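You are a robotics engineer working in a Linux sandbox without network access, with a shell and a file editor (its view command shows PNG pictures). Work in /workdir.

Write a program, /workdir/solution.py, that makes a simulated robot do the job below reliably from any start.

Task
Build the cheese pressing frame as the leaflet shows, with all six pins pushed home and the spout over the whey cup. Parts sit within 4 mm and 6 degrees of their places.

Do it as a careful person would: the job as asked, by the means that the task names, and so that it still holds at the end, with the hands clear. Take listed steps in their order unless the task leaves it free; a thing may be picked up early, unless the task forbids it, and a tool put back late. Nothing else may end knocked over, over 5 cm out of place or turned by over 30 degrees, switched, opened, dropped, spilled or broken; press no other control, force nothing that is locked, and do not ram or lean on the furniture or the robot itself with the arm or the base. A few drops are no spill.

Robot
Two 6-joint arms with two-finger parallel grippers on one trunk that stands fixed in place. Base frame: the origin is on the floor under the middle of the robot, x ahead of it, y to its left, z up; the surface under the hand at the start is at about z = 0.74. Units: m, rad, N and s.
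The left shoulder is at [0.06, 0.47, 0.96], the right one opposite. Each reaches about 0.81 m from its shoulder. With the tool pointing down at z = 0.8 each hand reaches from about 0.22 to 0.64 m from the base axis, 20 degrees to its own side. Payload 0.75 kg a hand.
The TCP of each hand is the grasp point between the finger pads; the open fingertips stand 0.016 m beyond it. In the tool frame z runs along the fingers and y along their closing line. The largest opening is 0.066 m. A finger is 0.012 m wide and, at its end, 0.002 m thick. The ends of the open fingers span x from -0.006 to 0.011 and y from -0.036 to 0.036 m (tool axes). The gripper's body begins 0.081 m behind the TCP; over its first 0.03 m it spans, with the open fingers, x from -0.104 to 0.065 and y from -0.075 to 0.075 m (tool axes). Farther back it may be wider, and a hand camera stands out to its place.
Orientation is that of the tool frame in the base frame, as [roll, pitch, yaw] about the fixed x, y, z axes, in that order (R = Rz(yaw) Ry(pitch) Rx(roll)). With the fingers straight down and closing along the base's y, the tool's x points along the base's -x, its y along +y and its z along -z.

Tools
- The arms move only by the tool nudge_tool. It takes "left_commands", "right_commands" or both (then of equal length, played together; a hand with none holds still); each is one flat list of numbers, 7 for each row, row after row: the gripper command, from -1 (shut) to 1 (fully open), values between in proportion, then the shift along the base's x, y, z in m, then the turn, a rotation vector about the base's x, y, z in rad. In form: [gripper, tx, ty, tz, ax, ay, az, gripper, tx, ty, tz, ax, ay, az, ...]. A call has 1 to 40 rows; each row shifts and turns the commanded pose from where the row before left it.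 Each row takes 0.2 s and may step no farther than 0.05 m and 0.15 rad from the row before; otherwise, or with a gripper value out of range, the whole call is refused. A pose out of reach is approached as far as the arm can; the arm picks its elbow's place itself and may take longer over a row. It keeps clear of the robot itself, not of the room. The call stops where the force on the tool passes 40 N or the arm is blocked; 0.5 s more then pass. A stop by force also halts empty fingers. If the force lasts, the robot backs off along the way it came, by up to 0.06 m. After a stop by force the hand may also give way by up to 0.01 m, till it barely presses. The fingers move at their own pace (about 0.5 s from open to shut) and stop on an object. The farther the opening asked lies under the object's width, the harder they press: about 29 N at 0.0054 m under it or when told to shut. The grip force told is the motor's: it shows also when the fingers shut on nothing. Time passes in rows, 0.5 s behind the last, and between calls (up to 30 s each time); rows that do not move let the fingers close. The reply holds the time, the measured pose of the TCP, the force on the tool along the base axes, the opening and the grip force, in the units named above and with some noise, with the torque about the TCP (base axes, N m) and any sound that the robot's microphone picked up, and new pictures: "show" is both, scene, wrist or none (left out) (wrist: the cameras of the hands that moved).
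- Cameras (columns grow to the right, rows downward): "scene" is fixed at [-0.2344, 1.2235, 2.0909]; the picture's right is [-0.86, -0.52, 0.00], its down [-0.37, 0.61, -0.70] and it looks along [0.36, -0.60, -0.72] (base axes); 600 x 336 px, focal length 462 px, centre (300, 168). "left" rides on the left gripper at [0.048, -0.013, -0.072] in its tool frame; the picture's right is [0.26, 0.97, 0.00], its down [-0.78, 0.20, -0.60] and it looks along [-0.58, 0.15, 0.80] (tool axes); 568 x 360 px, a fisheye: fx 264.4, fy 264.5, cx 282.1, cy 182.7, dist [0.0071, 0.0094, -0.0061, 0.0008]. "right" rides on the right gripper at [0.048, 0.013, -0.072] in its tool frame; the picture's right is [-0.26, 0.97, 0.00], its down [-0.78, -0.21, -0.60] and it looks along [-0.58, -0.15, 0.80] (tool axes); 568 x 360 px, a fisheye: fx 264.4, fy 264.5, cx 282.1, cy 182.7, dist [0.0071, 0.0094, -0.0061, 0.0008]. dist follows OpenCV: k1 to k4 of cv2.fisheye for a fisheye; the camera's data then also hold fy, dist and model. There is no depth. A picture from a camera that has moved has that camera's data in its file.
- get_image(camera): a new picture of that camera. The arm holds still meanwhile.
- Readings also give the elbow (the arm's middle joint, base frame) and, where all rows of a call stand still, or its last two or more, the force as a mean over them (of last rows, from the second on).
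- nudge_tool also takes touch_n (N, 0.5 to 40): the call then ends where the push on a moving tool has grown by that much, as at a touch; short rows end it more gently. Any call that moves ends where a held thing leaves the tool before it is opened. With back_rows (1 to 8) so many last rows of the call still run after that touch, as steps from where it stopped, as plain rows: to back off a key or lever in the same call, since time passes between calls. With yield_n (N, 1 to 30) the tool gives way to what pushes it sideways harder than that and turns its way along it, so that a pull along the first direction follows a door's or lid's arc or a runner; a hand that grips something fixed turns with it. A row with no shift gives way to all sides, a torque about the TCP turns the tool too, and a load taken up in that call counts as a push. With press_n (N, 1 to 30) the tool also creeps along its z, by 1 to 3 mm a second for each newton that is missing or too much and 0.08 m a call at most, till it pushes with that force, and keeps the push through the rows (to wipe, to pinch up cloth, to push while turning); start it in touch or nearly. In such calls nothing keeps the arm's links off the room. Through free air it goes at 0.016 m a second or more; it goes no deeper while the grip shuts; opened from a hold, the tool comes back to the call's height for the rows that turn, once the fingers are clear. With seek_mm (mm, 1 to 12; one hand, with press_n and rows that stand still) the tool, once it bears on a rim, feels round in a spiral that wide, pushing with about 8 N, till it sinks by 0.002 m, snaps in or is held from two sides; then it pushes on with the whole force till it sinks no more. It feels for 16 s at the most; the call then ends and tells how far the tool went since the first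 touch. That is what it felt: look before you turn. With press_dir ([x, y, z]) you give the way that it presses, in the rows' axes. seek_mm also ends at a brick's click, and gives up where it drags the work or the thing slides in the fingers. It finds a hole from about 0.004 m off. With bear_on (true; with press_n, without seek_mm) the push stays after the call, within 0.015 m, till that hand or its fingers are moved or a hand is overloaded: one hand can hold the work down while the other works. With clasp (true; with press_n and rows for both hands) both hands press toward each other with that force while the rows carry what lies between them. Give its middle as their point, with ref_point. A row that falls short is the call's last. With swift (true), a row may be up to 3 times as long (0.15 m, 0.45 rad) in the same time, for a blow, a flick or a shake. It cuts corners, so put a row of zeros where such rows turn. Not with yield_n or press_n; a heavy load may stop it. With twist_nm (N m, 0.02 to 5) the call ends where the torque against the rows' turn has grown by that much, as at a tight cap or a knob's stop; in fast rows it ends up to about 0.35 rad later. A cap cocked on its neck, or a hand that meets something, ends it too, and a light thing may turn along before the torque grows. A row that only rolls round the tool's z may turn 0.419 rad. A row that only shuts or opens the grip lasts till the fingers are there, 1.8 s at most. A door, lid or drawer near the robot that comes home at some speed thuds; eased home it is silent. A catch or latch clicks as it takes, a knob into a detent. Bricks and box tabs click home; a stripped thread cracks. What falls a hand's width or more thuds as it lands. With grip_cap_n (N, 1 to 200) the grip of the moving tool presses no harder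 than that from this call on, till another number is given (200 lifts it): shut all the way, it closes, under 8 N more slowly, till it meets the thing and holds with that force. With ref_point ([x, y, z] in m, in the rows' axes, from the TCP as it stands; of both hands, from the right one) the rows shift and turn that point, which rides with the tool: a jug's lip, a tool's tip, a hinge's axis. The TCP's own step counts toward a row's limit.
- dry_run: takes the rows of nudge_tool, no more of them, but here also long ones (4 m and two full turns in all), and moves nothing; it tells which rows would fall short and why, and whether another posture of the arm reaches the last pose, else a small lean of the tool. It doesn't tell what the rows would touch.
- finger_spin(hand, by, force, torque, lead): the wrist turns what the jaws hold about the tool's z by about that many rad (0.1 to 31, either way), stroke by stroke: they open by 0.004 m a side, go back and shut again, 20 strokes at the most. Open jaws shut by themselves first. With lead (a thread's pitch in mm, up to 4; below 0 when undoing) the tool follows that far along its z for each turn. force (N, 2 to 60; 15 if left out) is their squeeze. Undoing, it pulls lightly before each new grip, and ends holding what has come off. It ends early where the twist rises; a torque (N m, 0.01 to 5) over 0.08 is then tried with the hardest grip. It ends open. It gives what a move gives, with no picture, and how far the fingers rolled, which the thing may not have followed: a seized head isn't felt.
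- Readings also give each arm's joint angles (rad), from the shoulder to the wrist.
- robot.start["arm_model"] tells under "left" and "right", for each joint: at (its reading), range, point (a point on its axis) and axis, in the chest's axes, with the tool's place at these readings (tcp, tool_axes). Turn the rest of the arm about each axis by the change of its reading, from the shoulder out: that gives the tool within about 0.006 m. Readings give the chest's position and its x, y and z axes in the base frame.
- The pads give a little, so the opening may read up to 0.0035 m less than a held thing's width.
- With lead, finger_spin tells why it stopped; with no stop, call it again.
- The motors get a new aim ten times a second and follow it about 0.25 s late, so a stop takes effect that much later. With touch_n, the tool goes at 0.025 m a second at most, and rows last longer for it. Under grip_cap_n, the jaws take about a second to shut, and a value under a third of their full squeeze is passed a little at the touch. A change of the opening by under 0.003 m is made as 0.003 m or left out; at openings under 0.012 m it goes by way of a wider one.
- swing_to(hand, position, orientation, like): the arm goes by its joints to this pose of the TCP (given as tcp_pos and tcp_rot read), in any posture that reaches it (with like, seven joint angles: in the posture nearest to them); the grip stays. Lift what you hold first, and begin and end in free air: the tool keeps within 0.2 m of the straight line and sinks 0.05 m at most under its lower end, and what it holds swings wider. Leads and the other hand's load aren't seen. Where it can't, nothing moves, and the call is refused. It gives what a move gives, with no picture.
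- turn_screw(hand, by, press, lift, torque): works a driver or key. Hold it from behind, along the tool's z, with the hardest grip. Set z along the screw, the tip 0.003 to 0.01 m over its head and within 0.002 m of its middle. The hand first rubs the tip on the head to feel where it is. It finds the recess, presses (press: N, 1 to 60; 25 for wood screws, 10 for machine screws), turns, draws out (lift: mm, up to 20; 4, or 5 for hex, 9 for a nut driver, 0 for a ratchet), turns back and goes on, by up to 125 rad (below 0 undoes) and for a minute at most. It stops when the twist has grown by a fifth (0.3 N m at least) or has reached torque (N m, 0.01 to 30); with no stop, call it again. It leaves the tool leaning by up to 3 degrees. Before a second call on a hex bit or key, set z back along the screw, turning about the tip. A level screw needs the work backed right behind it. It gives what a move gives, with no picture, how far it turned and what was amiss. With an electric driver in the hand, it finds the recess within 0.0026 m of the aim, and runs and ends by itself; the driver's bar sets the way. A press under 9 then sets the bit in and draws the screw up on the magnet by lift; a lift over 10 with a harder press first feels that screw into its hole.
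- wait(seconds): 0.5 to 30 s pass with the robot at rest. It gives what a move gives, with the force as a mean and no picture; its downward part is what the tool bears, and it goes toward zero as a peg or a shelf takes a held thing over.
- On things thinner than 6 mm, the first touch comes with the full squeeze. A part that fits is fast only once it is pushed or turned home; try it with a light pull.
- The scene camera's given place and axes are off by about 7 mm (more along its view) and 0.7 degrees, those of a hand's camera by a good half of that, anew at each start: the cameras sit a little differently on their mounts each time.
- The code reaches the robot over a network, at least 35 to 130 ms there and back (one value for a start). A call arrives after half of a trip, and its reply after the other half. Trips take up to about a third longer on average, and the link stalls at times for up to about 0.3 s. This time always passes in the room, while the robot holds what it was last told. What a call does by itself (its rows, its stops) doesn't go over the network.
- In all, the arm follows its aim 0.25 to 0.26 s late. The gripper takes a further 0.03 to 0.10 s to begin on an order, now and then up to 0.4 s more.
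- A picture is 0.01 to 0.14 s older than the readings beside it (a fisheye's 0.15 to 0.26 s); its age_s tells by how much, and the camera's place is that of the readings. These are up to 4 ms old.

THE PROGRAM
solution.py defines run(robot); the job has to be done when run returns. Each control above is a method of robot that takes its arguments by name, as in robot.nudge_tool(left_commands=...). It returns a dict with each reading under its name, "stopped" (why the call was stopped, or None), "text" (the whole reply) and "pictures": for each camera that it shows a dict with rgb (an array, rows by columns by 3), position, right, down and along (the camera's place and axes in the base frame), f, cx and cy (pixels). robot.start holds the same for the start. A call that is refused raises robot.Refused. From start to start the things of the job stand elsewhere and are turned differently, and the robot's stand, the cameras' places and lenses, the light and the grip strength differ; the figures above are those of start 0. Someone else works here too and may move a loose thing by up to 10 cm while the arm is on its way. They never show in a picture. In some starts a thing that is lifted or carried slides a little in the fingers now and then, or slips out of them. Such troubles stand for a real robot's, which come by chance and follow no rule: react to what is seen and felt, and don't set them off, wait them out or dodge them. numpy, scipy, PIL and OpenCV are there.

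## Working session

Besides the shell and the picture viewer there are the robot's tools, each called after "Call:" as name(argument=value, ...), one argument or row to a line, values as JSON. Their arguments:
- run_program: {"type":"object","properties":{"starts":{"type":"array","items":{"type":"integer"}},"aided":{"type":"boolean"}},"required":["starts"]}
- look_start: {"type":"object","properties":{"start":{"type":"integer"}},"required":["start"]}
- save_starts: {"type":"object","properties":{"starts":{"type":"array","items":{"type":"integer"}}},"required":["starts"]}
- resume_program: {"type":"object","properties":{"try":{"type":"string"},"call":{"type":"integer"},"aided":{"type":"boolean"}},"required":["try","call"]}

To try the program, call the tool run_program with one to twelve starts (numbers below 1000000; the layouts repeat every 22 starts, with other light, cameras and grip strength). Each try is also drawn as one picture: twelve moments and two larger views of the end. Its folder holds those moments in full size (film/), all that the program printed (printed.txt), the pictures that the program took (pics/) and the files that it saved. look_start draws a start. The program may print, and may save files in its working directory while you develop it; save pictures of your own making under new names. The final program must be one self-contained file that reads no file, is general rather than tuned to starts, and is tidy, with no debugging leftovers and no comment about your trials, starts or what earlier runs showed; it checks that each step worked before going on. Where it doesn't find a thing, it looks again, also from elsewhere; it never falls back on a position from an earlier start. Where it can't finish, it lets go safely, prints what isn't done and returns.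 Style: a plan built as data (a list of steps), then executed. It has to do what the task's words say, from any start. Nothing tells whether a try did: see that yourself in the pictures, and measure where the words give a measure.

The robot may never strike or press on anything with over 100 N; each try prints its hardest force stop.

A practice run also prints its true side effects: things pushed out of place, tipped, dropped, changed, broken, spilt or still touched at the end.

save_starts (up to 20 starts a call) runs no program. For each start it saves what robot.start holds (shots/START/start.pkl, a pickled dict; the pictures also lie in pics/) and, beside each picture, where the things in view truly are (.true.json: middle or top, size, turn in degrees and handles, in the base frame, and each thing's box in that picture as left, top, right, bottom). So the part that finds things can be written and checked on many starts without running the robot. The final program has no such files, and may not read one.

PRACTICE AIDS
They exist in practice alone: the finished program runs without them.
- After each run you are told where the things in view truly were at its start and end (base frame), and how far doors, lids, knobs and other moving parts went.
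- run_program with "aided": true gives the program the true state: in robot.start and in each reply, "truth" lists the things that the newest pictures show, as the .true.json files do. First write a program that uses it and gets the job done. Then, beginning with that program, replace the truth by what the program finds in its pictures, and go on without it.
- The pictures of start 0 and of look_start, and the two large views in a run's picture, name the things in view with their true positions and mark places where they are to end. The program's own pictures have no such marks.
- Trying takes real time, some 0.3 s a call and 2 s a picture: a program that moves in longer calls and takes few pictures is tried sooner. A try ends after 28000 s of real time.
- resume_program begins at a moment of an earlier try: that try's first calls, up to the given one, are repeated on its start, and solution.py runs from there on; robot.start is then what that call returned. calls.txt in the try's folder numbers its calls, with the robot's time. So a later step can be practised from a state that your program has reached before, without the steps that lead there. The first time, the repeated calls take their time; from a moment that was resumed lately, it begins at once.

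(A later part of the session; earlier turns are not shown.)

```bash
cd /workdir; cat src/l_motion.py src/j_scene.py
```

```text
# ---------------------------------------------------------------- moving a hand

class Setback(Exception):
    """Something has not gone as planned. The belief tells where things stand, and the step is planned anew."""


class Hand:
    """Moves one arm to true poses. A joint stands still while its aim is within a band round it, which the rows make up for."""

    STIFFNESS = np.array([50, 240, 220, 55, 40, 10])
    PLAY = np.array([2.6, 5.0, 7.8, 2.2, 3.2, 2.3]) * 1e-3
    PLAY_BY_REACH = np.array([0, 21, 3, 0, 0, 0]) * 1e-3
    SAG_BY_REACH = np.array([0, 37, 28, 46, 16, 0]) * 1e-3
    RUN_UP = np.array([5, 14, 12]) * 1e-3

    def __init__(self, robot, belief, side):
        self.robot, self.belief, self.side, self.limb = robot, belief, side, belief.limbs[side]
        self.bias, self.play, self.ways, self.opening, self.parked = np.zeros(6), self.PLAY, np.zeros(6), MAX_GAP, False
        self.aim, self.vague = self.band(self.limb.joints)[0], False

    def band(self, joints):
        """The middle and the half width of the aims at which the joints stay where they are."""
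        reach = self.limb.chain.jacobian(joints)[2]
        return joints + self.bias + self.SAG_BY_REACH * reach, self.play + self.PLAY_BY_REACH * np.abs(reach)

    def call(self, rows, **options):
        """Sends rows of steps, and takes in the readings."""
        order = 2 * self.opening / MAX_GAP - 1
        commands = [float(value) for row in rows for value in (order, *row)]
        reply = self.robot.nudge_tool(**{self.side + "_commands": commands}, **options)
        self.belief.read(reply)
        self.parked = False
        if reply["stopped"]:
            self.aim, self.bias = self.limb.joints.copy(), np.zeros(6)
        return reply

    def drive(self, rows, ways=None):
        """Runs rows to their end. Told which way each joint was driven through free air, it checks where they have got to."""
        rows, start, before = rows + [np.zeros(6)], self.limb.joints, self.ways
        self.ways = np.zeros(6)
        for first in range(0, len(rows), 40):
            stopped = self.call(rows[first:first + 40])["stopped"]
            if stopped:
                raise Setback(f"the {self.side} arm was stopped: {stopped}")
        if ways is not None:
            self.settle(ways, before, self.limb.joints - start)

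    def settle(self, ways, before, change):
        """Finds the bands anew. What stays the same from place to place is an error of the aim itself."""
        middle, play = self.band(self.limb.joints)
        slack, far, self.vague = self.aim - middle, min(np.abs(change).max() / 0.6 + self.vague, 1), False
        error = slack - np.where(ways == 0, np.clip(slack, -play, play), ways * play)
        if np.linalg.norm(self.limb.chain.jacobian(self.limb.joints)[:3] @ error) > (9 + 30 * far) * MM:
            self.relax()
            self.aim = self.band(self.limb.joints)[0]
            raise Setback(f"the {self.side} arm was held up")
        self.ways = np.where(ways * change > 1e-3, ways, 0)
        widening = 0.06 * (self.ways * before < 0) * (far < 0.17) * np.clip(error * ways, -self.PLAY, self.PLAY)
        bias = self.bias + error - widening * ways
        self.bias, self.play = np.clip(bias * (1 - 0.45 * far), -0.035, 0.035), self.play + widening
        self.aim = self.aim + self.bias - bias

    def rows_to(self, aim):
        step = step_to(self.limb.chain.pose(self.aim), self.limb.chain.pose(aim))
        count = int(max(np.linalg.norm(step[:3]) / 0.048, np.linalg.norm(step[3:]) / 0.145)) + 1
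        self.aim = aim
        return [step / count] * count

    def follow(self, path):
        """Runs through rows of joint readings."""
        at, rows, ways = self.limb.joints, [], np.zeros(6)
        for joints in path:
            change = np.where(np.abs(joints - at) > 0.4e-3, joints - at, 0)
            at, ways = at + change, np.where(change == 0, ways, np.sign(change))
            middle, play = self.band(at)
            rows += self.rows_to(middle + ways * play)
        self.drive(rows, ways)

    def relax(self):
        """Stops pushing."""
        self.drive(self.rows_to(self.band(self.limb.joints)[0]))

    def travel(self, goal, exact=False):
        """Goes to true joint angles by a free route. To be exact, it takes stock shortly before the end."""
        limb = self.limb
        corners = Scene(self.belief, self.side).route(goal, limb.gap)
        if corners is None:
            raise Setback(f"the {self.side} arm has no free route")
        path = []
        for start, end in zip(corners, corners[1:]):
            span = np.linalg.norm((end - start) * (0.55, 0.55, 0.45, 0.2, 0.25, 0.2))
            shares = np.linspace(0, 1, int(span / 0.026) + 3)[1:, None]
            shares = 0.5 * shares + 0.25 * (1 - np.cos(np.pi * shares))
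            path += [*(start + shares * (end - start)), end]
        path = np.array(path) - limb.offsets
        for leg in np.split(path, [-6] if len(path) > 14 and exact else []):
            self.follow(leg)

    def travel_to(self, tool):
        self.travel(self.limb.chain.solve(tool)[0], True)

    def check_reach(self, joints):
        if not np.isfinite(self.limb.chain.strain(joints, 0.016)).all():
            raise Setback(f"the {self.side} arm cannot reach")

    def glide(self, goal, stride=6 * MM):
        """Goes straight to a true pose."""
        limb, start = self.limb, self.limb.tool()
        step = step_to(start, goal)
        count = int(max(np.linalg.norm(step[:3]), 0.2 * np.linalg.norm(step[3:])) / stride) + 1
        path = limb.chain.solve(np.array([nudged(start, step * share) for share in np.arange(count + 1) / count]))
        path = limb.joints + path[1:] - path[0]
        self.check_reach(path)
        self.follow([limb.joints + np.clip(path[0] - limb.joints, -0.5e-3, 0.5e-3), *path])

    def run_up(self, goal, natural):
        """A shift much like the natural one, from which each large joint has some way to go to the goal, and one way only."""
        chain = self.limb.chain
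        start, end = chain.solve(np.array([shifted(goal, natural), goal]))
        leads = np.array(list(itertools.product(*[[lead] if abs(lead) > least else [least, -least]
                                                  for lead, least in zip(start - end, self.RUN_UP)], [0], [0], [0])))
        shifts = chain.links(end + leads)[2] - chain.links(end)[2]
        return shifts[np.argmin(np.linalg.norm(shifts - natural, axis=1) - 0.9 * shifts @ unit(natural))]

    def steer(self, goal, point, way):
        """Brings a point of the hand to where it is at a goal pose, finely across the way. A plain shift does this best."""
        limb, tool = self.limb, self.limb.tool()
        tolerance = spread(np.array([0.3, 0.3, 0.9]) * MM, 2 * DEG, np.column_stack([*across(way), way]))
        scale = np.linalg.cholesky(np.linalg.inv(tolerance)).T @ leverage(tool[:3, 3], point)
        miss, effects = scale @ step_to(tool, goal), scale @ limb.chain.jacobian(limb.joints + limb.offsets)
        middle, play = self.band(limb.joints)
        rates, slack = np.linalg.inv(limb.chain.jacobian(self.aim))[:, :3], self.aim - middle
        shift = self.miss(goal, point)
        for wide in np.array([5, 2, 0.7, 0.25]) * MM:
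            shifts = np.vstack([shift, self.belief.rng.normal(shift, wide, (400, 3))])
            slacks = slack + shifts @ rates.T
            kept = np.clip(slacks, -play, play)
            doubts = 0.12 * np.abs(kept - np.clip(slack, -play, play)) * np.linalg.norm(effects, axis=0)
            best = np.argmin(((miss - (slacks - kept) @ effects.T) ** 2 + doubts ** 2).sum(1))
            shift, change = shifts[best], (slacks - kept)[best]
        self.aim = limb.chain.near(shifted(limb.chain.pose(self.aim), shift), self.aim)
        count = int(np.linalg.norm(shift) / (4.5 * MM)) + 1
        self.drive([np.append(shift / count, np.zeros(3))] * count, np.sign(change) * (np.abs(change) > 0.7e-3))

    def miss(self, goal, point):
        """The shift that a point of the hand still has to make."""
        return point - carry(self.limb.tool() @ inverse(goal), point)

    def close_in(self, goal, point, way, shares, tolerance):
        """Steers to a goal pose by shares of what is left, and on until it is met closely enough across the way."""
        for share in shares:
            rest = (share - 1) * self.miss(goal, point)
            self.steer(shifted(goal, rest), point + rest, way)
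        for slack in (1, 1.15, 1.4, 1.8):
            miss = self.miss(goal, point)
            if np.linalg.norm(np.cross(miss, way)) < slack * tolerance and abs(miss @ way) < 2.5 * MM:
                return
            self.steer(goal, point, way)

    def push(self, goal, force):
        """Heads for a true pose in touch with something. Each joint is aimed beyond it by as much as the force will bend it."""
        limb = self.limb
        start, end, beyond = limb.chain.solve(np.array([limb.tool(), goal, shifted(goal, force * MM)]))
        self.check_reach(limb.joints + end - start)
        ways = np.clip((beyond - start) / 1e-3, -1, 1)
        here, there = (middle + ways * play for middle, play in map(self.band, (limb.joints, limb.joints + end - start)))
        taking_up = self.rows_to(np.where(ways * (here - self.aim) > 0, here, self.aim))
        lean = force @ limb.chain.jacobian(end)[:3] / self.STIFFNESS
        self.drive(taking_up + [row / 2 for row in self.rows_to(there + lean) * 2])

    def slide(self, line, way, goal, most, level, wiggle=0.0):
        """Pushes down a line to a height, as hard as that takes, up to the most. Returns the height reached.

        The line gives the tool's pose and its leading point for a height. The arm is softer on a level line, so the stages
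        are shorter there. Where it sticks on the way, the hand tries a wiggle to each side.
        """
        give = ((way @ self.limb.chain.jacobian(self.limb.joints)[:3]) ** 2 / self.STIFFNESS).sum()
        asides = [sign * wiggle * axis for axis in across(way) for sign in (1, -1)]
        height, force, easy, aside, untried = -self.miss(*line(0)) @ way, 0.4, True, np.zeros(3), 4
        for _ in range(36):
            stage = height - np.clip((height + 1 * MM) * easy, 1.5 * MM, (8 if level else 16) * MM)
            stage = goal if stage < goal + 2 * MM * easy else stage
            if stage < 0:
                force = max(force, min(most, 3 if level else 1.5))
            self.push(shifted(line(stage)[0], aside), -force * way)
            before, height = height, -self.miss(*line(0)) @ way
            stuck = height > before - 0.7 * MM
            easy, untried = not stuck and height < stage + 2.5 * MM, untried if stuck else 4
            if stage == goal and height < goal + 2.5 * MM:
                break
            if stuck and wiggle and untried and force > 0.4 * most and height > 4.5 * MM:
                asides, aside, untried = asides[1:] + asides[:1], asides[0], untried - 1
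            elif stuck and force >= most:
                break
            else:
                force = np.clip(1.6 * force + 1 if stuck else force + (height - stage) / give, 0.4, most)
        return height

    def seek(self, direction, force):
        """Feels round for an opening, and pushes into it."""
        reply = self.call([np.zeros(6)] * 3, press_n=force, seek_mm=4, press_dir=[float(value) for value in direction])
        if not reply["stopped"]:
            chain, (middle, play) = self.limb.chain, self.band(self.limb.joints)
            effects = direction @ chain.jacobian(self.limb.joints)[:3]
            depth = np.abs(effects) @ play + force * effects ** 2 @ (1 / self.STIFFNESS)
            self.aim, self.vague = chain.near(shifted(chain.pose(middle), depth * direction), self.aim), True

    def jaws(self, opening, **options):
        self.opening = opening
        self.call([np.zeros(6)] * 3, **options)

    def park(self):
        if not self.parked:
            self.travel(self.limb.chain.solve(frame([0.28, -0.5 * self.limb.chain.sign, 1.02], DOWN))[0])
            self.parked = True


# ---------------------------------------------------------------- collisions and routes

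def skin(shape, spacing):
    """Points about the spacing apart on the surface of a shape, its corners among them."""
    low, high = shape.bounds
    points = np.random.default_rng(0).uniform(low - 2 * MM, high + 2 * MM, (20000, 3))
    for _ in range(2):
        depth = shape.distance(points)
        slope = np.column_stack([shape.distance(points + 1e-5 * axis) - depth for axis in np.eye(3)])
        points = points - unit(slope) * depth[:, None]
    points = np.vstack([shape.skeleton, points[np.abs(shape.distance(points)) < 0.3 * MM]])
    chosen, apart = [], np.full(len(points), np.inf)
    while apart.max() > 0.75 * spacing:
        chosen.append(np.argmax(apart))
        apart = np.minimum(apart, np.linalg.norm(points - points[chosen[-1]], axis=1))
    return points[chosen]


@functools.cache
def part_skin(kind):
    return skin(SHAPES[kind], 12 * MM)


@functools.cache
def hand_skin():
    """Points on the hand with its fingers shut, the way each one moves as they open, and the room each one needs."""
    tips = [(x, sign * y, 16) for x in (-1.6, 3.2, 8.1) for y in (0.01, 2.5) for sign in (1, -1)]
    fine, coarse, palm = skin(finger_shape(0.001), 6 * MM), skin(finger_shape(0.001), 13 * MM), skin(PALM, 22 * MM)
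    fingers = np.vstack([fine[fine[:, 2] > -0.012], coarse[coarse[:, 2] <= -0.012]])
    fingers[:, 1] -= 0.5 * MM * np.sign(fingers[:, 1])
    fingers = np.vstack([np.array(tips) * MM, fingers])
    points = np.vstack([fingers, palm])
    opening = np.concatenate([np.sign(fingers[:, 1]) / 2, np.zeros(len(palm))])[:, None] * EY
    return points, opening, np.interp(-points[:, 2], [-0.012, 0.04, 0.08, 0.2], np.array([0.8, 3, 6, 12]) * MM)


def arm_bodies(belief, side):
    """One arm and its hand, as obstacles."""
    limb = belief.limbs[side]
    _, elbow, wrist = limb.chain.links(limb.joints + limb.offsets)
    links = Shape(20)
    links.tube(limb.chain.shoulder / MM, elbow[0] / MM, 60)
    links.tube(elbow[0] / MM, wrist[0] / MM, 48)
    return [Body(links, np.eye(4))] + belief.hand_bodies(side)


class Scene:
    """The obstacles for one arm, as the belief has them now. Alone, it counts on the other arm making way if that can."""

    FAR = 30 * MM

    def __init__(self, belief, side, without=(), alone=False, ghosts=()):
        self.belief, self.side, self.limb = belief, side, belief.limbs[side]
        self.things = {thing: Body(thing.shape, belief.pose(thing)) for thing in belief.things
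                       if not thing.lost and thing.holder != side and thing not in without}
        self.fixtures = [*belief.table.fixtures, *belief.table.beyond, *ghosts, Body(SHAPES["robot"], frame(self.limb.chain.shoulder))]
        self.other = [] if alone and belief.held(other_side(side)) in (None, *without) else arm_bodies(belief, other_side(side))

    def distances(self, points, bodies):
        """For rows of points the distance of each to the nearest body, if that is near."""
        flat = np.ascontiguousarray(points.reshape(-1, 3).T)
        best, low, high = np.full(flat.shape[1], 1.0), flat.min(1), flat.max(1)
        for body in bodies:
            middle = carry(body.pose, body.shape.ball[0])
            half = np.abs(body.pose[:3, :3]) @ (body.shape.bounds[1] - body.shape.ball[0]) + 2.5 * self.FAR
            if (middle + half > low).all() and (middle - half < high).all():
                near = np.flatnonzero((np.abs(flat - middle[:, None]) < half[:, None]).all(0))
                own = body.pose[:3, :3].T @ (flat[:, near] - body.pose[:3, 3:])
                best[near] = np.minimum(best[near], body.shape.distance(own.T))
        return best.reshape(points.shape[:-1])

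    def room(self, joints, gap, load=None):
        """The room to spare, up to FAR, at true joint angles: from the table, and from everything else.

        The load is a kind of part and its pose in the tool's frame.
        """
        tools, elbows, wrists = self.limb.chain.links(joints)
        points, opening, needs = hand_skin()
        hand = points + opening * np.reshape(gap, (-1, 1, 1))
        hand = hand @ tools[:, :3, :3].transpose(0, 2, 1) + tools[:, None, :3, 3]
        fore = wrists[:, None] + np.linspace(0, 1, 8)[:, None] * (elbows - wrists)[:, None]
        bodies = list(self.things.values())
        points, needs = np.concatenate([hand, fore], 1), np.concatenate([needs, np.full(8, 55 * MM)])
        table = (points[..., 2] - TABLE - needs).min(1)
        rest = (self.distances(points, bodies + self.fixtures) - needs).min(1)
        if self.other:
            rest = np.minimum(rest, (self.distances(points[:, ::-2], self.other) - needs[::-2]).min(1) - 15 * MM)
        if load:
            poses = tools @ load[1]
            points = part_skin(load[0]) @ poses[:, :3, :3].transpose(0, 2, 1) + poses[:, None, :3, 3]
            rest = np.minimum(rest, self.distances(points, bodies + self.fixtures + self.other).min(1))
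            table = np.minimum(table, points[..., 2].min(1) - TABLE)
        return np.minimum(table, self.FAR), np.minimum(rest, self.FAR)

    def route(self, goal, gap):
        """Waypoints (true joint angles) of a free way from where the arm is to the goal, or None.

        Edges between drawn nodes are checked as the search comes upon them, and cost the more the tighter they are.
        """
        chain, rng, held = self.limb.chain, self.belief.rng, self.belief.held(self.side)
        load = held and (held.kind, held.pose)
        ends = np.array([self.limb.joints + self.limb.offsets, goal])
        tools = chain.links(ends)[0]
        end_room = np.minimum(*self.room(ends, gap, load))

        def toll(joints):
            poses, room = chain.links(joints)[0], np.minimum(*self.room(joints, gap, load))
            wanted = np.min([np.linalg.norm(poses[:, :3, 3] - tool[:3, 3], axis=1) / 4 + 0.025 * np.abs(joints - end).max(1)
                             + there - 2 * MM for tool, end, there in zip(tools, ends, end_room)], axis=0).clip(max=22 * MM)
            tipped = (poses @ held.pose)[:, 2, 2] < 0.6 if held and held.kind in ("cup", "dish", "mould") else False
            return np.where((room < np.minimum(wanted, 4 * MM)) | tipped, np.inf, 0.003 * (np.maximum(wanted - room, 0) / MM) ** 2)

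        def detour(joints, wide):
            """A node near these joint angles that is clear of everything, if there is one."""
            pose = chain.pose(joints)
            poses = np.repeat(pose[None], 24, 0)
            inward = unit((chain.shoulder - pose[:3, 3]) * (1, 1, 0))
            shifts = rng.uniform(0, wide, (24, 1)) * EZ + rng.uniform(0, wide, (24, 1)) ** 2 / wide * inward + rng.normal(0, wide / 8, (24, 3))
            poses[:, :3, 3] += shifts
            drawn = chain.solve(poses)
            drawn[:, 3:] = np.where(rng.random((24, 1)) < 0.5, joints[3:], drawn[:, 3:])
            costs = np.linalg.norm(shifts, axis=1) + 0.03 * chain.strain(drawn) + toll(drawn) + 10 * (self.FAR - np.minimum(*self.room(drawn, gap, load)))
            return drawn[np.argsort(costs)[:min(np.isfinite(costs).sum(), 1)]]

        def ways_out(end, tool):
            """Nodes to which the hand gets from an end most freely, and some high above it."""
            shifts = np.vstack([0.05 * EZ, 0.12 * EZ, -0.06 * tool[:3, 2], 0.07 * unit(rng.normal(0.9 * EZ, 1, (24, 3)))])
            drawn = chain.solve(np.array([shifted(tool, shift) for shift in shifts]))
            lines = end + np.array([0.15, 0.3, 0.5, 0.75, 1])[:, None, None] * (drawn - end)
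            costs = toll(lines.reshape(-1, 6)).reshape(5, -1).sum(0) + 0.01 * chain.strain(drawn) + 0.02 * (np.arange(len(drawn)) > 2)
            return np.vstack([drawn[np.argsort(costs)[:3]], end + np.outer([0.3, 0.55], [0, -1, 0, 0, 0.5, 0])])

        raised = np.vstack([ways_out(end, tool) for end, tool in zip(ends, tools)])
        nodes, tolls, best = np.vstack([ends, raised[np.isfinite(chain.strain(raised) + toll(raised))]]), {}, None
        for turn_count in range(240):
            lengths = np.linalg.norm((nodes[:, None] - nodes) * (0.5, 0.5, 0.4, 0.15, 0.2, 0.12), axis=2)
            costs = lengths + 0.03 + 0.02 * turn_count * lengths ** 2
            for (i, j), paid in tolls.items():
                costs[i, j] = costs[j, i] = lengths[i, j] + 0.03 + paid
            previous = dijkstra(costs, indices=1, return_predecessors=True)[1]
            if previous[0] < 0:
                nodes = np.vstack([nodes, detour(nodes[rng.integers(len(nodes), size=2)].mean(0), 0.3)])
                continue
            path = [0]
            while path[-1] != 1:
                path.append(previous[path[-1]])
            edges = [tuple(sorted(edge)) for edge in zip(path, path[1:])]
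            unknown = [edge for edge in edges if edge not in tolls]
            if not unknown:
                best = nodes[path]
                if sum(tolls[edge] for edge in edges) < 0.02 + 0.005 * turn_count:
                    break
            i, j = max(unknown, key=lengths.__getitem__) if unknown else max(edges, key=tolls.get)
            line = np.linspace(nodes[i], nodes[j], int(lengths[i, j] / 0.014) + 2)
            paid = toll(line)
            tolls[i, j] = paid.max()
            if paid.max() > 0.02 and (np.isfinite(paid.max()) or turn_count % 4 == 3):
                nodes = np.vstack([nodes, detour(line[rng.choice(np.flatnonzero(paid == paid.max()))], 0.12 + 0.002 * turn_count)])
        return best
```

```bash
cd /workdir; cat src/k_planner.py src/i_grips.py
```

```text
# ---------------------------------------------------------------- choosing arms, grips, spots and viewpoints

@dataclass
class Berth:
    """Where a part is taken or left: its pose there, the way out, how far that runs in its mates, and the mates."""
    pose: np.ndarray
    way: np.ndarray = field(default_factory=EZ.copy)
    depth: float = 0.0
    mates: tuple = ()


@dataclass
class Hold:
    """How an arm serves a berth: the grip, the symmetry that the part is turned by, and the opening of the jaws."""
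    cost: float
    side: str
    grip: Grip
    symmetry: np.ndarray
    gap: float


@dataclass
class Move:
    """The next move of a part: the hold that picks it up, and the spot for it if it cannot go straight to its seat."""
    cost: float
    thing: Thing
    pick: Hold
    spot: Berth = None


BACK_OFF = 60 * MM      # the open hand comes and goes this far along its fingers
STAND_OFF = 25 * MM     # a part is brought this near to its mates by a free route
RELAY_COST = 1.6        # of setting a part down and taking it anew; an easy hold costs nothing
POOR = 4.5
NO_MOVE = Move(np.inf, None, None)
EYE = np.array([48, 0, -72]) * MM   # the camera, in the tool's frame
SPOUT = np.array([-76, 0, 28]) * MM
KNOB_END = np.array([-21.5, 0, -2]) * MM
SAG = frame([0, 0, -0.5 * MM], ry(-2.5 * DEG))      # of a pin in its hole, under the weight of its knob
FRONT = unit(np.array([-1, 0, 0.6]))


@functools.cache
def usable_grips(kind):
    """The grips in which the part stays clear of the palm. Those that hide its leading end or its spout from the camera cost more."""
    palm, grips = hand_skin()[0][~hand_skin()[1].any(1)], []
    for grip in GRIPS[kind][0]:
        if SHAPES[kind].distance(carry(grip.tool, palm)).min() > 5 * MM:
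            end = carry(inverse(grip.tool), {"pin": (0.04, 0, 0), "dish": SPOUT}.get(kind, (0, 0, 0)))
            hidden = end[0] > EYE[0] and kind not in ("lever", "guide bar") or kind == "dish" and abs(end[1]) < 0.05
            grips.append(replace(grip, cost=grip.cost + 0.5 * hidden))
    return grips


def stations(tools, berth):
    """Tool poses on the way of the open hand to the part, and on the way of the part out of the berth."""
    backs, outs = np.array([0, 0.2, 0.5, 1]) * BACK_OFF, np.linspace(0, berth.depth + STAND_OFF, 4)[1:]
    poses = np.repeat(tools[:, None], len(backs) + len(outs), 1)
    poses[:, :len(backs), :3, 3] -= backs[:, None] * tools[:, None, :3, 2]
    poses[:, len(backs):, :3, 3] += outs[:, None] * berth.way
    return poses, len(backs)


def strains(limb, tools):
    joints = limb.chain.solve(tools).reshape(tools.shape[:-2] + (6,))
    return limb.chain.strain(joints - limb.offsets), joints


def right_way_up(kind, pose):
    """The symmetries that leave a part, as it lies, with that side up for which its grips are made."""
    ups = (pose @ GRIPS[kind][1])[:, 2, :3] @ (-EY if KINDS[kind].resting[2, 1] else EZ)
    return GRIPS[kind][1][ups > ups.max() - 0.02]


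def opening_for(width, spare=8 * MM):
    return np.clip(width + spare, 13 * MM, MAX_GAP)


def holds(scene, kind, berth, grips, taking):
    """The best hold for each of these grips that can serve the berth."""
    if not grips:
        return {}
    symmetries = GRIPS[kind][1] if berth.mates else right_way_up(kind, berth.pose)
    in_part = np.array([grip.tool for grip in grips])
    which, turned = (grid.ravel() for grid in np.indices((len(grips), len(symmetries))))
    poses, opened = stations(berth.pose @ symmetries[turned] @ in_part[which], berth)
    strain, joints = strains(scene.limb, poses)
    cost = strain.max(1)
    if kind == "pin" and not berth.mates:
        cost += 2 * np.abs((berth.pose @ symmetries[turned])[:, 2, 1])
    keep = np.flatnonzero(cost < 2.5)
    if not len(keep):
        return {}
    if berth.mates:
        cost += 2 * strain[:, [0, -1]].max(1)
    which, turned, joints, cost = which[keep], turned[keep], joints[keep], cost[keep]
    widths = np.array([grips[k].width for k in which])
    sunk = 6 * MM if scene.belief.held(scene.side) and not (taking or berth.mates) else 0.8 * MM    # a part may be let go just above the table

    def crowding(rows, gaps):
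        table, rest = (room.reshape(rows.shape[:2]).min(1) for room in scene.room(rows.reshape(-1, 6), np.repeat(gaps, rows.shape[1])))
        return np.where((table > -sunk) & (rest > -1.2 * MM), 1.2 * np.clip(1 - rest / (8 * MM), 0, 2) ** 2, np.inf)

    cost = cost + crowding(joints[:, opened:], widths) / 2
    best = {}
    for spare, extra in ((20 * MM, 0.0), (11 * MM, 0.3), (6 * MM, 0.9)) if taking else ((8 * MM, 0.0),):
        gaps = opening_for(widths, spare)
        total = cost + crowding(joints[:, :opened], gaps) + extra
        for k in np.flatnonzero(np.isfinite(total)):
            grip = grips[which[k]]
            if grip not in best or total[k] < best[grip].cost:
                best[grip] = Hold(total[k], scene.side, grip, symmetries[turned[k]], gaps[k])
    return best


def free_spots(belief, thing, count):
    """Random poses in which the part would lie on the bare table clear of all others, and the room round each."""
    table, kind = belief.table, KINDS[thing.kind]
    free = table.top.copy()
    for body in table.fixtures + [Body(other.shape, other.pose) for other in belief.things
                                  if other is not thing and not other.lost and not other.holder]:
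        rows, columns = table.cells(carry(body.pose, body.shape.skeleton))
        cv2.fillConvexPoly(free, cv2.convexHull(np.column_stack([columns, rows]).astype(np.int32)), 0)
    room = cv2.distanceTransform(free, cv2.DIST_L2, 5) * table.CELL
    cells = table.grid[(room > 20 * MM) & (table.grid[..., 0] < 0.7)]
    poses = np.tile(np.eye(4), (count, 1, 1))
    poses[:, :3, :3], poses[:, :3, 3] = rz(belief.rng.uniform(-np.pi, np.pi, count)), cells[belief.rng.integers(len(cells), size=count)]
    poses = poses @ kind.resting
    room = room[table.cells(part_skin(kind.name)[:60] @ poses[:, :3, :3].transpose(0, 2, 1) + poses[:, None, :3, 3])].min(1)
    return poses[room > 11 * MM], room[room > 11 * MM]


def reach_costs(belief, kind, poses, others):
    """For each pose on the table a lower bound on the cost of serving it, with the holds at the move's other end."""
    best = np.full(len(poses), np.inf)
    for side, other in others.items():
        grips = sorted(other, key=lambda grip: grip.cost + other[grip].cost)[:40]
        if grips:
            limb = belief.limbs[side]
            near = np.flatnonzero(np.linalg.norm((poses[:, :3, 3] - limb.chain.shoulder)[:, :2], axis=1) < 0.72)
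            in_part = right_way_up(kind, poses[0])[::1 + (kind not in ("pin", "guide bar")), None] @ np.array([grip.tool for grip in grips])
            costs = strains(limb, poses[near, None, None] @ in_part)[0] + [grip.cost + other[grip].cost for grip in grips]
            best[near] = np.minimum(best[near], costs.min((1, 2), initial=np.inf))
    return best


def cost_of(move):
    return move.cost


def steadying_grips():
    """The grips that sit squarely on the lever and keep the hand to the right of the plunger."""
    return [grip for grip in usable_grips("lever") if abs(grip.tool[2, 1]) < 0.01 and carry(grip.tool, hand_skin()[0])[:, 1].max() < -5 * MM]


def easiest(served):
    """The best of the holds of both arms, or None."""
    return min((hold for side in served for hold in served[side].values()), key=lambda hold: hold.grip.cost + hold.cost, default=None)


def cheapest(first, second):
    """The cost of the best pair of holds with the same arm and grip, and the first of that pair."""
    pairs = [(grip.cost + hold.cost + second[side][grip].cost, hold)
             for side in first for grip, hold in first[side].items() if grip in second.get(side, ())]
    return min(pairs, key=lambda pair: pair[0], default=(np.inf, None))


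class Planner:
    """Works out moves for one part. Things may be thought away, and ghosts (pairs of a side and a body) there once it is fitted."""

    def __init__(self, belief, thing, without=(), ghosts=(), berth=None):
        self.belief, self.thing, self.kind, self.berth = belief, thing, thing.kind, berth or Berth(thing.pose)
        self.scenes = {side: Scene(belief, side, (thing, *without), True, [body for whose, body in ghosts if whose == side])
                       for side in SIDES if belief.held(side) in (None, thing)}
        self.now = Planner(belief, thing, without, (), berth) if ghosts else self

    def serve(self, berth, taking, among=None):
        return {side: holds(scene, self.kind, berth, list(among.get(side, ())) if among else usable_grips(self.kind), taking)
                for side, scene in self.scenes.items()}

    def picks(self):
        if self.thing.holder:
            grip = replace(self.thing.grip, tool=inverse(self.thing.pose), cost=0.0)
            return {self.thing.holder: {grip: Hold(0.0, self.thing.holder, grip, np.eye(4), grip.width)}}
        return self.serve(self.berth, True)

    def ease(self):
        """The cost of the easiest pick."""
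        hold = easiest(self.picks)
        return hold.grip.cost + hold.cost if hold else np.inf

    def fittings(self, seat):
        """The holds that can bring the part into a seat. There are none while a loose thing lies in its way."""
        scene = next(iter(self.scenes.values()))
        swept = carry(seat.pose, part_skin(self.kind)) + np.linspace(0, seat.depth + STAND_OFF, 8)[:, None, None] * seat.way
        if scene.distances(swept, [body for thing, body in scene.things.items() if thing not in seat.mates]).min() < 1.5 * MM:
            return {}
        grips = {side: usable_grips(self.kind) + list(self.picks.get(side, ())) * bool(self.thing.holder) for side in SIDES}
        return self.serve(seat, False, {side: [grip for grip in grips[side] if not grip.makeshift] for side in SIDES})

    def direct(self, fittings):
        cost, pick = cheapest(self.picks, fittings)
        return Move(cost, self.thing, pick)

    def relay(self, fittings=None, dislike=lambda places: 0):
        """The best move to a spot on the table, from which the part can then be fitted (if fittings are given)."""
        best = NO_MOVE
        for enough in (RELAY_COST + 1.5, POOR, POOR + 1):
            best = self.better_relay(best, fittings, dislike)
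            if best.cost < enough:
                break
        return best

    def pass_on(self, side):
        """A move that at least brings the part well into the reach of an arm, or nearer to it."""
        def beyond(places):
            return np.maximum(np.linalg.norm((places - self.belief.limbs[side].chain.shoulder)[..., :2], axis=-1) - 0.63, 0)

        now = beyond(carry(self.belief.pose(self.thing) @ inverse(KINDS[self.kind].resting), np.zeros(3)))
        move = self.relay(None, lambda places: np.where(beyond(places) > max(now - 0.015, 0), np.inf, 25 * beyond(places)))
        return replace(move, cost=move.cost + 2 * RELAY_COST)

    def better_relay(self, best, fittings, dislike):
        """Draws a new set of spots, and tries the most promising ones."""
        poses, room = free_spots(self.belief, self.thing, 12000)
        within, picks = np.ones(len(poses), bool), self.now.picks
        for served in filter(None, (picks, fittings)):
            shoulders = np.reshape([self.belief.limbs[side].chain.shoulder[:2] for side in served if served[side]], (-1, 2))
            within &= (np.linalg.norm(poses[:, None, :2, 3] - shoulders, axis=2) < 0.7).any(1)
        plain = RELAY_COST + 0.6 * np.clip(1 - room / (45 * MM), 0, 1) ** 2 + dislike(poses[:, :3, 3])
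        within = np.flatnonzero(within & (plain < best.cost))[:900]
        if not len(within):
            return best
        poses, plain = poses[within], plain[within]
        bounds = plain + reach_costs(self.belief, self.kind, poses, picks)
        if fittings:
            bounds += reach_costs(self.belief, self.kind, poses, fittings)
        for tried, k in enumerate(np.argsort(bounds)[:40]):
            if bounds[k] + 0.03 * tried >= best.cost:
                break
            spot = Berth(poses[k])
            cost, pick = cheapest(picks, self.now.serve(spot, False, picks))
            if fittings and np.isfinite(cost):
                cost += cheapest(self.serve(spot, True, fittings), fittings)[0]
            if cost + plain[k] < best.cost:
                best = Move(cost + plain[k], self.thing, pick, spot)
        return best


def prod(belief, pin, end, seat, run):
    """The arm and tool pose with which the shut fingertips best meet the end of a pin, coming some way along its axis."""
    tilt, swing, flip = (grid.ravel() * DEG for grid in np.meshgrid([15, 22, 30, 38, 46, 55], [-30, -15, 0, 15, 30], [0, 180]))
    tools = np.tile(np.eye(4), (len(tilt), 1, 1))
    tools[:, :3, :3] = rz(swing) @ ry(-tilt) @ DOWN @ rz(flip)
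    corners = np.column_stack([np.where(flip, 8.1, -1.6), 0 * flip, 0 * flip + 16]) * MM
    tools[:, :3, 3] = end - np.einsum("nij,nj->ni", tools[:, :3, :3], corners)
    poses = np.array([[tool, shifted(tool, run * seat.way), backed(shifted(tool, 10 * MM * seat.way), 40 * MM)] for tool in tools])
    best = (np.inf, None, None)
    for side in SIDES:
        if not belief.held(side):
            strain, joints = strains(belief.limbs[side], poses)
            room = np.minimum(*Scene(belief, side, (pin,), True).room(joints.reshape(-1, 6), 0.0)).reshape(strain.shape).min(1)
            cost = (strain.max(1) + np.where(room > 0, 1.2 * np.clip(1 - room / (8 * MM), 0, 1) ** 2, np.inf) + np.abs(tilt - 30 * DEG)
                    + np.abs(swing) + 0.3 * np.linalg.norm(joints[:, 0] - belief.limbs[side].joints, axis=1))
            if cost.min() < best[0]:
                best = cost.min(), side, tools[cost.argmin()]
    return best[1:]


def viewpoints(belief, side, target, distance, within, tried, axis):
    """Joint angles, best first, from which the camera sees a point clear of the fingers, from within some degrees of an axis."""
    limb, scene = belief.limbs[side], Scene(belief, side)
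    sight = unit(limb.mount[:3, :3] @ [0, -0.36, 1])
    yaw, pitch, roll, far = (grid.ravel() for grid in np.meshgrid(
        np.arange(-180, 180, 15) * DEG, np.arange(-70, 51, 10) * DEG, np.array([-20, 0, 20]) * DEG, [0.85, 1, 1.2]))
    tools = np.tile(np.eye(4), (len(yaw), 1, 1))
    tools[:, :3, :3] = rz(yaw) @ ry(pitch) @ rx(roll) @ DOWN
    rays = tools[:, :3, :3] @ sight
    eyes = target - rays * distance * far[:, None]
    tools[:, :3, 3] = eyes - tools[:, :3, :3] @ limb.mount[:3, 3]
    strain, joints = strains(limb, tools)
    cost = (strain + 0.2 * np.linalg.norm(joints - limb.joints, axis=1) + 1.5 * np.abs(np.log(far)) + 0.5 * np.abs(roll)
            + 4 * np.maximum(np.arccos(np.clip(-rays @ axis, -1, 1)) - within * DEG, 0))
    for eye in tried:
        cost += 2 * np.exp(-np.linalg.norm(eyes - eye, axis=1) / (0.35 * distance))
    order = np.argsort(cost)[:200]
    order = order[np.isfinite(cost[order])]
    if not len(order):
        return []
    held = belief.held(side)
    room = np.minimum(*scene.room(joints[order], MAX_GAP, held and (held.kind, held.pose)))
    cost = np.where(room > 15 * MM, cost[order], np.inf)
    for body in list(scene.things.values()) + scene.fixtures + scene.other:
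        into = inverse(body.pose)
        if body.shape.distance(carry(into, [target]))[0] > 12 * MM:
            cost += 2 * body.shape.hides(carry(into, target), carry(into, eyes[order]), 4 * MM)
    return [joints[order[k]] for k in np.argsort(cost)[:4] if np.isfinite(cost[k])]


# ---------------------------------------------------------------- grips

@dataclass(eq=False)
class Grip:
    """A way to hold a part. A makeshift one is only good for setting the part down elsewhere."""
    tool: np.ndarray        # the tool's pose in the part's frame
    pad: np.ndarray         # where the pads touch, in the tool's frame
    width: float
    cost: float
    makeshift: bool = False


def grips_at(point, closing, down, width, below, tilts, cost=0.0, skew=0, makeshift=False):
    """Grips on a point (mm) with the fingertips reaching so far below it, for tilts about the closing line.

    The tilts are given with their costs; a positive one leans the fingers toward closing x down.
    Each comes twice: with the camera on the leading side and on the trailing side.
    """
    closing, down = np.array(closing, float), np.array(down, float)
    skewing = turn(np.cross(closing, down) * skew * DEG)
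    for (tilt, extra), sign in itertools.product(tilts.items(), (1, -1)):
        z = skewing @ turn(closing * tilt * DEG) @ down
        y = skewing @ closing * sign
        sunk = below - (width / 2 + 8) * abs(np.sin(skew * DEG))
        pad = np.array([3.2, 0, 16 - (sunk - 5 * abs(np.sin(tilt * DEG))) / np.cos(tilt * DEG)]) * MM
        rotation = np.column_stack([np.cross(y, z), y, z])
        yield Grip(frame(np.array(point) * MM - rotation @ pad, rotation), pad, width * MM, cost + extra,
                   makeshift or skew != 0)


def either_way(tilts):
    return {sign * tilt: cost for tilt, cost in tilts.items() for sign in (1, -1)}


LEANS = {0: 0.0, 12: 0.0, 22: 0.05, 30: 0.15, 37: 0.35, 43: 0.7, 50: 1.3}
STRETCHES = {40: 1.2, 44: 1.3, 47: 1.4, 50: 1.5, 54: 1.7}


def stick_grips(heights, width):
    """For the posts and the plunger, which lie on their side and are fitted upright."""
    below, tilts = width / 2 - 2.5, either_way({0: 0.5, 12: 0.3, 22: 0.05, 30: 0.0, 37: 0.2, 43: 0.6})
    for height, cost in heights.items():
        yield from grips_at((0, 0, height), EX, EY, width, below, tilts, cost)
    for skew in (-22, -14, 14, 22):
        yield from grips_at((0, 0, min(heights)), EX, EY, width, below, either_way({0: 0, 20: 0}), abs(skew) / 15, skew)


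def beam_grips(places, width, height, makeshift=False):
    below = height / 2 - 2.2
    for y, cost in places.items():
        yield from grips_at((0, y, height / 2), EX, -EZ, width, below, either_way(LEANS), cost, makeshift=makeshift)
        for skew in (-24, -16, -9, 9, 16, 24):
            yield from grips_at((0, y, height / 2), EX, -EZ, width, below, either_way({0: 0, 22: 0}), cost + abs(skew) / 10, skew)


def lever_grips():
    """Only grips near the forks can fit the lever. Those on its round eye leave the hand free to lean toward its shoulder."""
    yield from beam_grips({46: 0.1, 30: 0.0, -28: 0.4}, 10.8, 20.6)
    yield from beam_grips({-50: 0.1, -75: 0.3, -105: 0.7}, 10.8, 20.6, True)
    for closing in rz(np.array([-40, -20, 20]) * DEG)[:, :, 0]:
        yield from grips_at((0, -150.2, 10.3), closing, -EZ, 32, 8.1, either_way({22: 0.1, 37: 0.35, 50: 0.8}), 1.2, makeshift=True)


def wall_grips(angles, radius, z, below):
    for outward in rz(angles * DEG)[:, :, 0]:
        yield from grips_at(radius * outward + z * EZ, outward, -EZ, 3.7, below, either_way(LEANS))


def skewed_grips(angles, radius, z, below, skews):
    """Grips on the near wall of a vessel that stands too far off for any other."""
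    for outward, skew in itertools.product(rz(angles * DEG)[:, :, 0], skews):
        yield from grips_at(radius * outward + z * EZ, outward, -EZ, 3.7, below, either_way({43: 0.7, 50: 1.0, 57: 1.4}), abs(skew) / 12, skew)


def round_grips(z, width, below, highest):
    """Grips across a round part. To stretch for a far one, the very fingertips take it higher up."""
    yield from grips_at((0, 0, z), EX, -EZ, width, below, LEANS)
    yield from grips_at((0, 0, highest), EX, -EZ, width, min(below, 7), STRETCHES)


def pin_grips():
    tilts = either_way({0: 0.5, 12: 0.4, 22: 0.15, 30: 0.0, 37: 0.2})
    yield from grips_at((-13, 0, 0), EY, -EZ, 15.8, 5.8, tilts)
    yield from grips_at((-13, 0, 0), EY, -EZ, 15.8, 3.8, tilts, 0.6)
    for tilt, cost in either_way({0: 0.4, 15: 0.5, 30: 0.8}).items():
        yield from grips_at((-10.8, 0, 5.8), EX, -EZ, 21.6, 2 + 4 * abs(np.sin(tilt * DEG)), {tilt: cost}, makeshift=True)
        for x in (8, 18):
            yield from grips_at((x, 0, 0), EY, -EZ, 6, 3, {tilt: cost}, x / 20, makeshift=True)


def spins(axis, count):
    return np.array([frame(rotation=rotation) for rotation in turns(axis, np.arange(count) * 2 * np.pi / count)])


# For each part its grips, and the turns that leave it the same.
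GRIPS = {kind: (list(grips), symmetries) for kind, (grips, symmetries) in {
    "tall post": (stick_grips({85: 0.0, 102: 0.1}, 25.8), spins(2, 2)),
    "short post": (stick_grips({75: 0.0, 98: 0.2}, 25.8), spins(2, 2)),
    "plunger": (stick_grips({70: 0.3, 84: 0.0, 108: 0.2}, 19.0), spins(2, 2)),
    "guide bar": (beam_grips({0: 0.0, 22: 0.1, -22: 0.1, 45: 0.4, -45: 0.4}, 37.8, 17.6), spins(2, 2)),
    "lever": (lever_grips(), spins(2, 1)),
    "dish": ([*wall_grips(np.arange(-150, 151, 15), 48.2, 14.5, 5), *skewed_grips(np.arange(-150, 151, 30), 48.2, 12.5, 8, (-16, 16))],
             spins(2, 1)),
    "mould": ([*wall_grips(np.zeros(1), 36.2, 52.5, 7.5), *skewed_grips(np.zeros(1), 36.2, 52.5, 10.5, (-24, -12, 12, 24))], spins(2, 24)),
    "cup": (round_grips(20, 43.4, 10, 24), spins(2, 24)),
    "follower": (round_grips(20, 31.4, 9.5, 23), spins(2, 24)),
    "peg": (round_grips(48, 10.4, 12, 62), spins(2, 24)),
    "large weight": (round_grips(8, 54, 5.7, 10), spins(2, 24)),
    "middling weight": (round_grips(8, 44, 5.7, 10), spins(2, 24)),
    "small weight": (round_grips(8, 34, 5.7, 10), spins(2, 24)),
    "pin": (pin_grips(), spins(0, 36)),
}.items()}
MAX_GAP = 66 * MM
```

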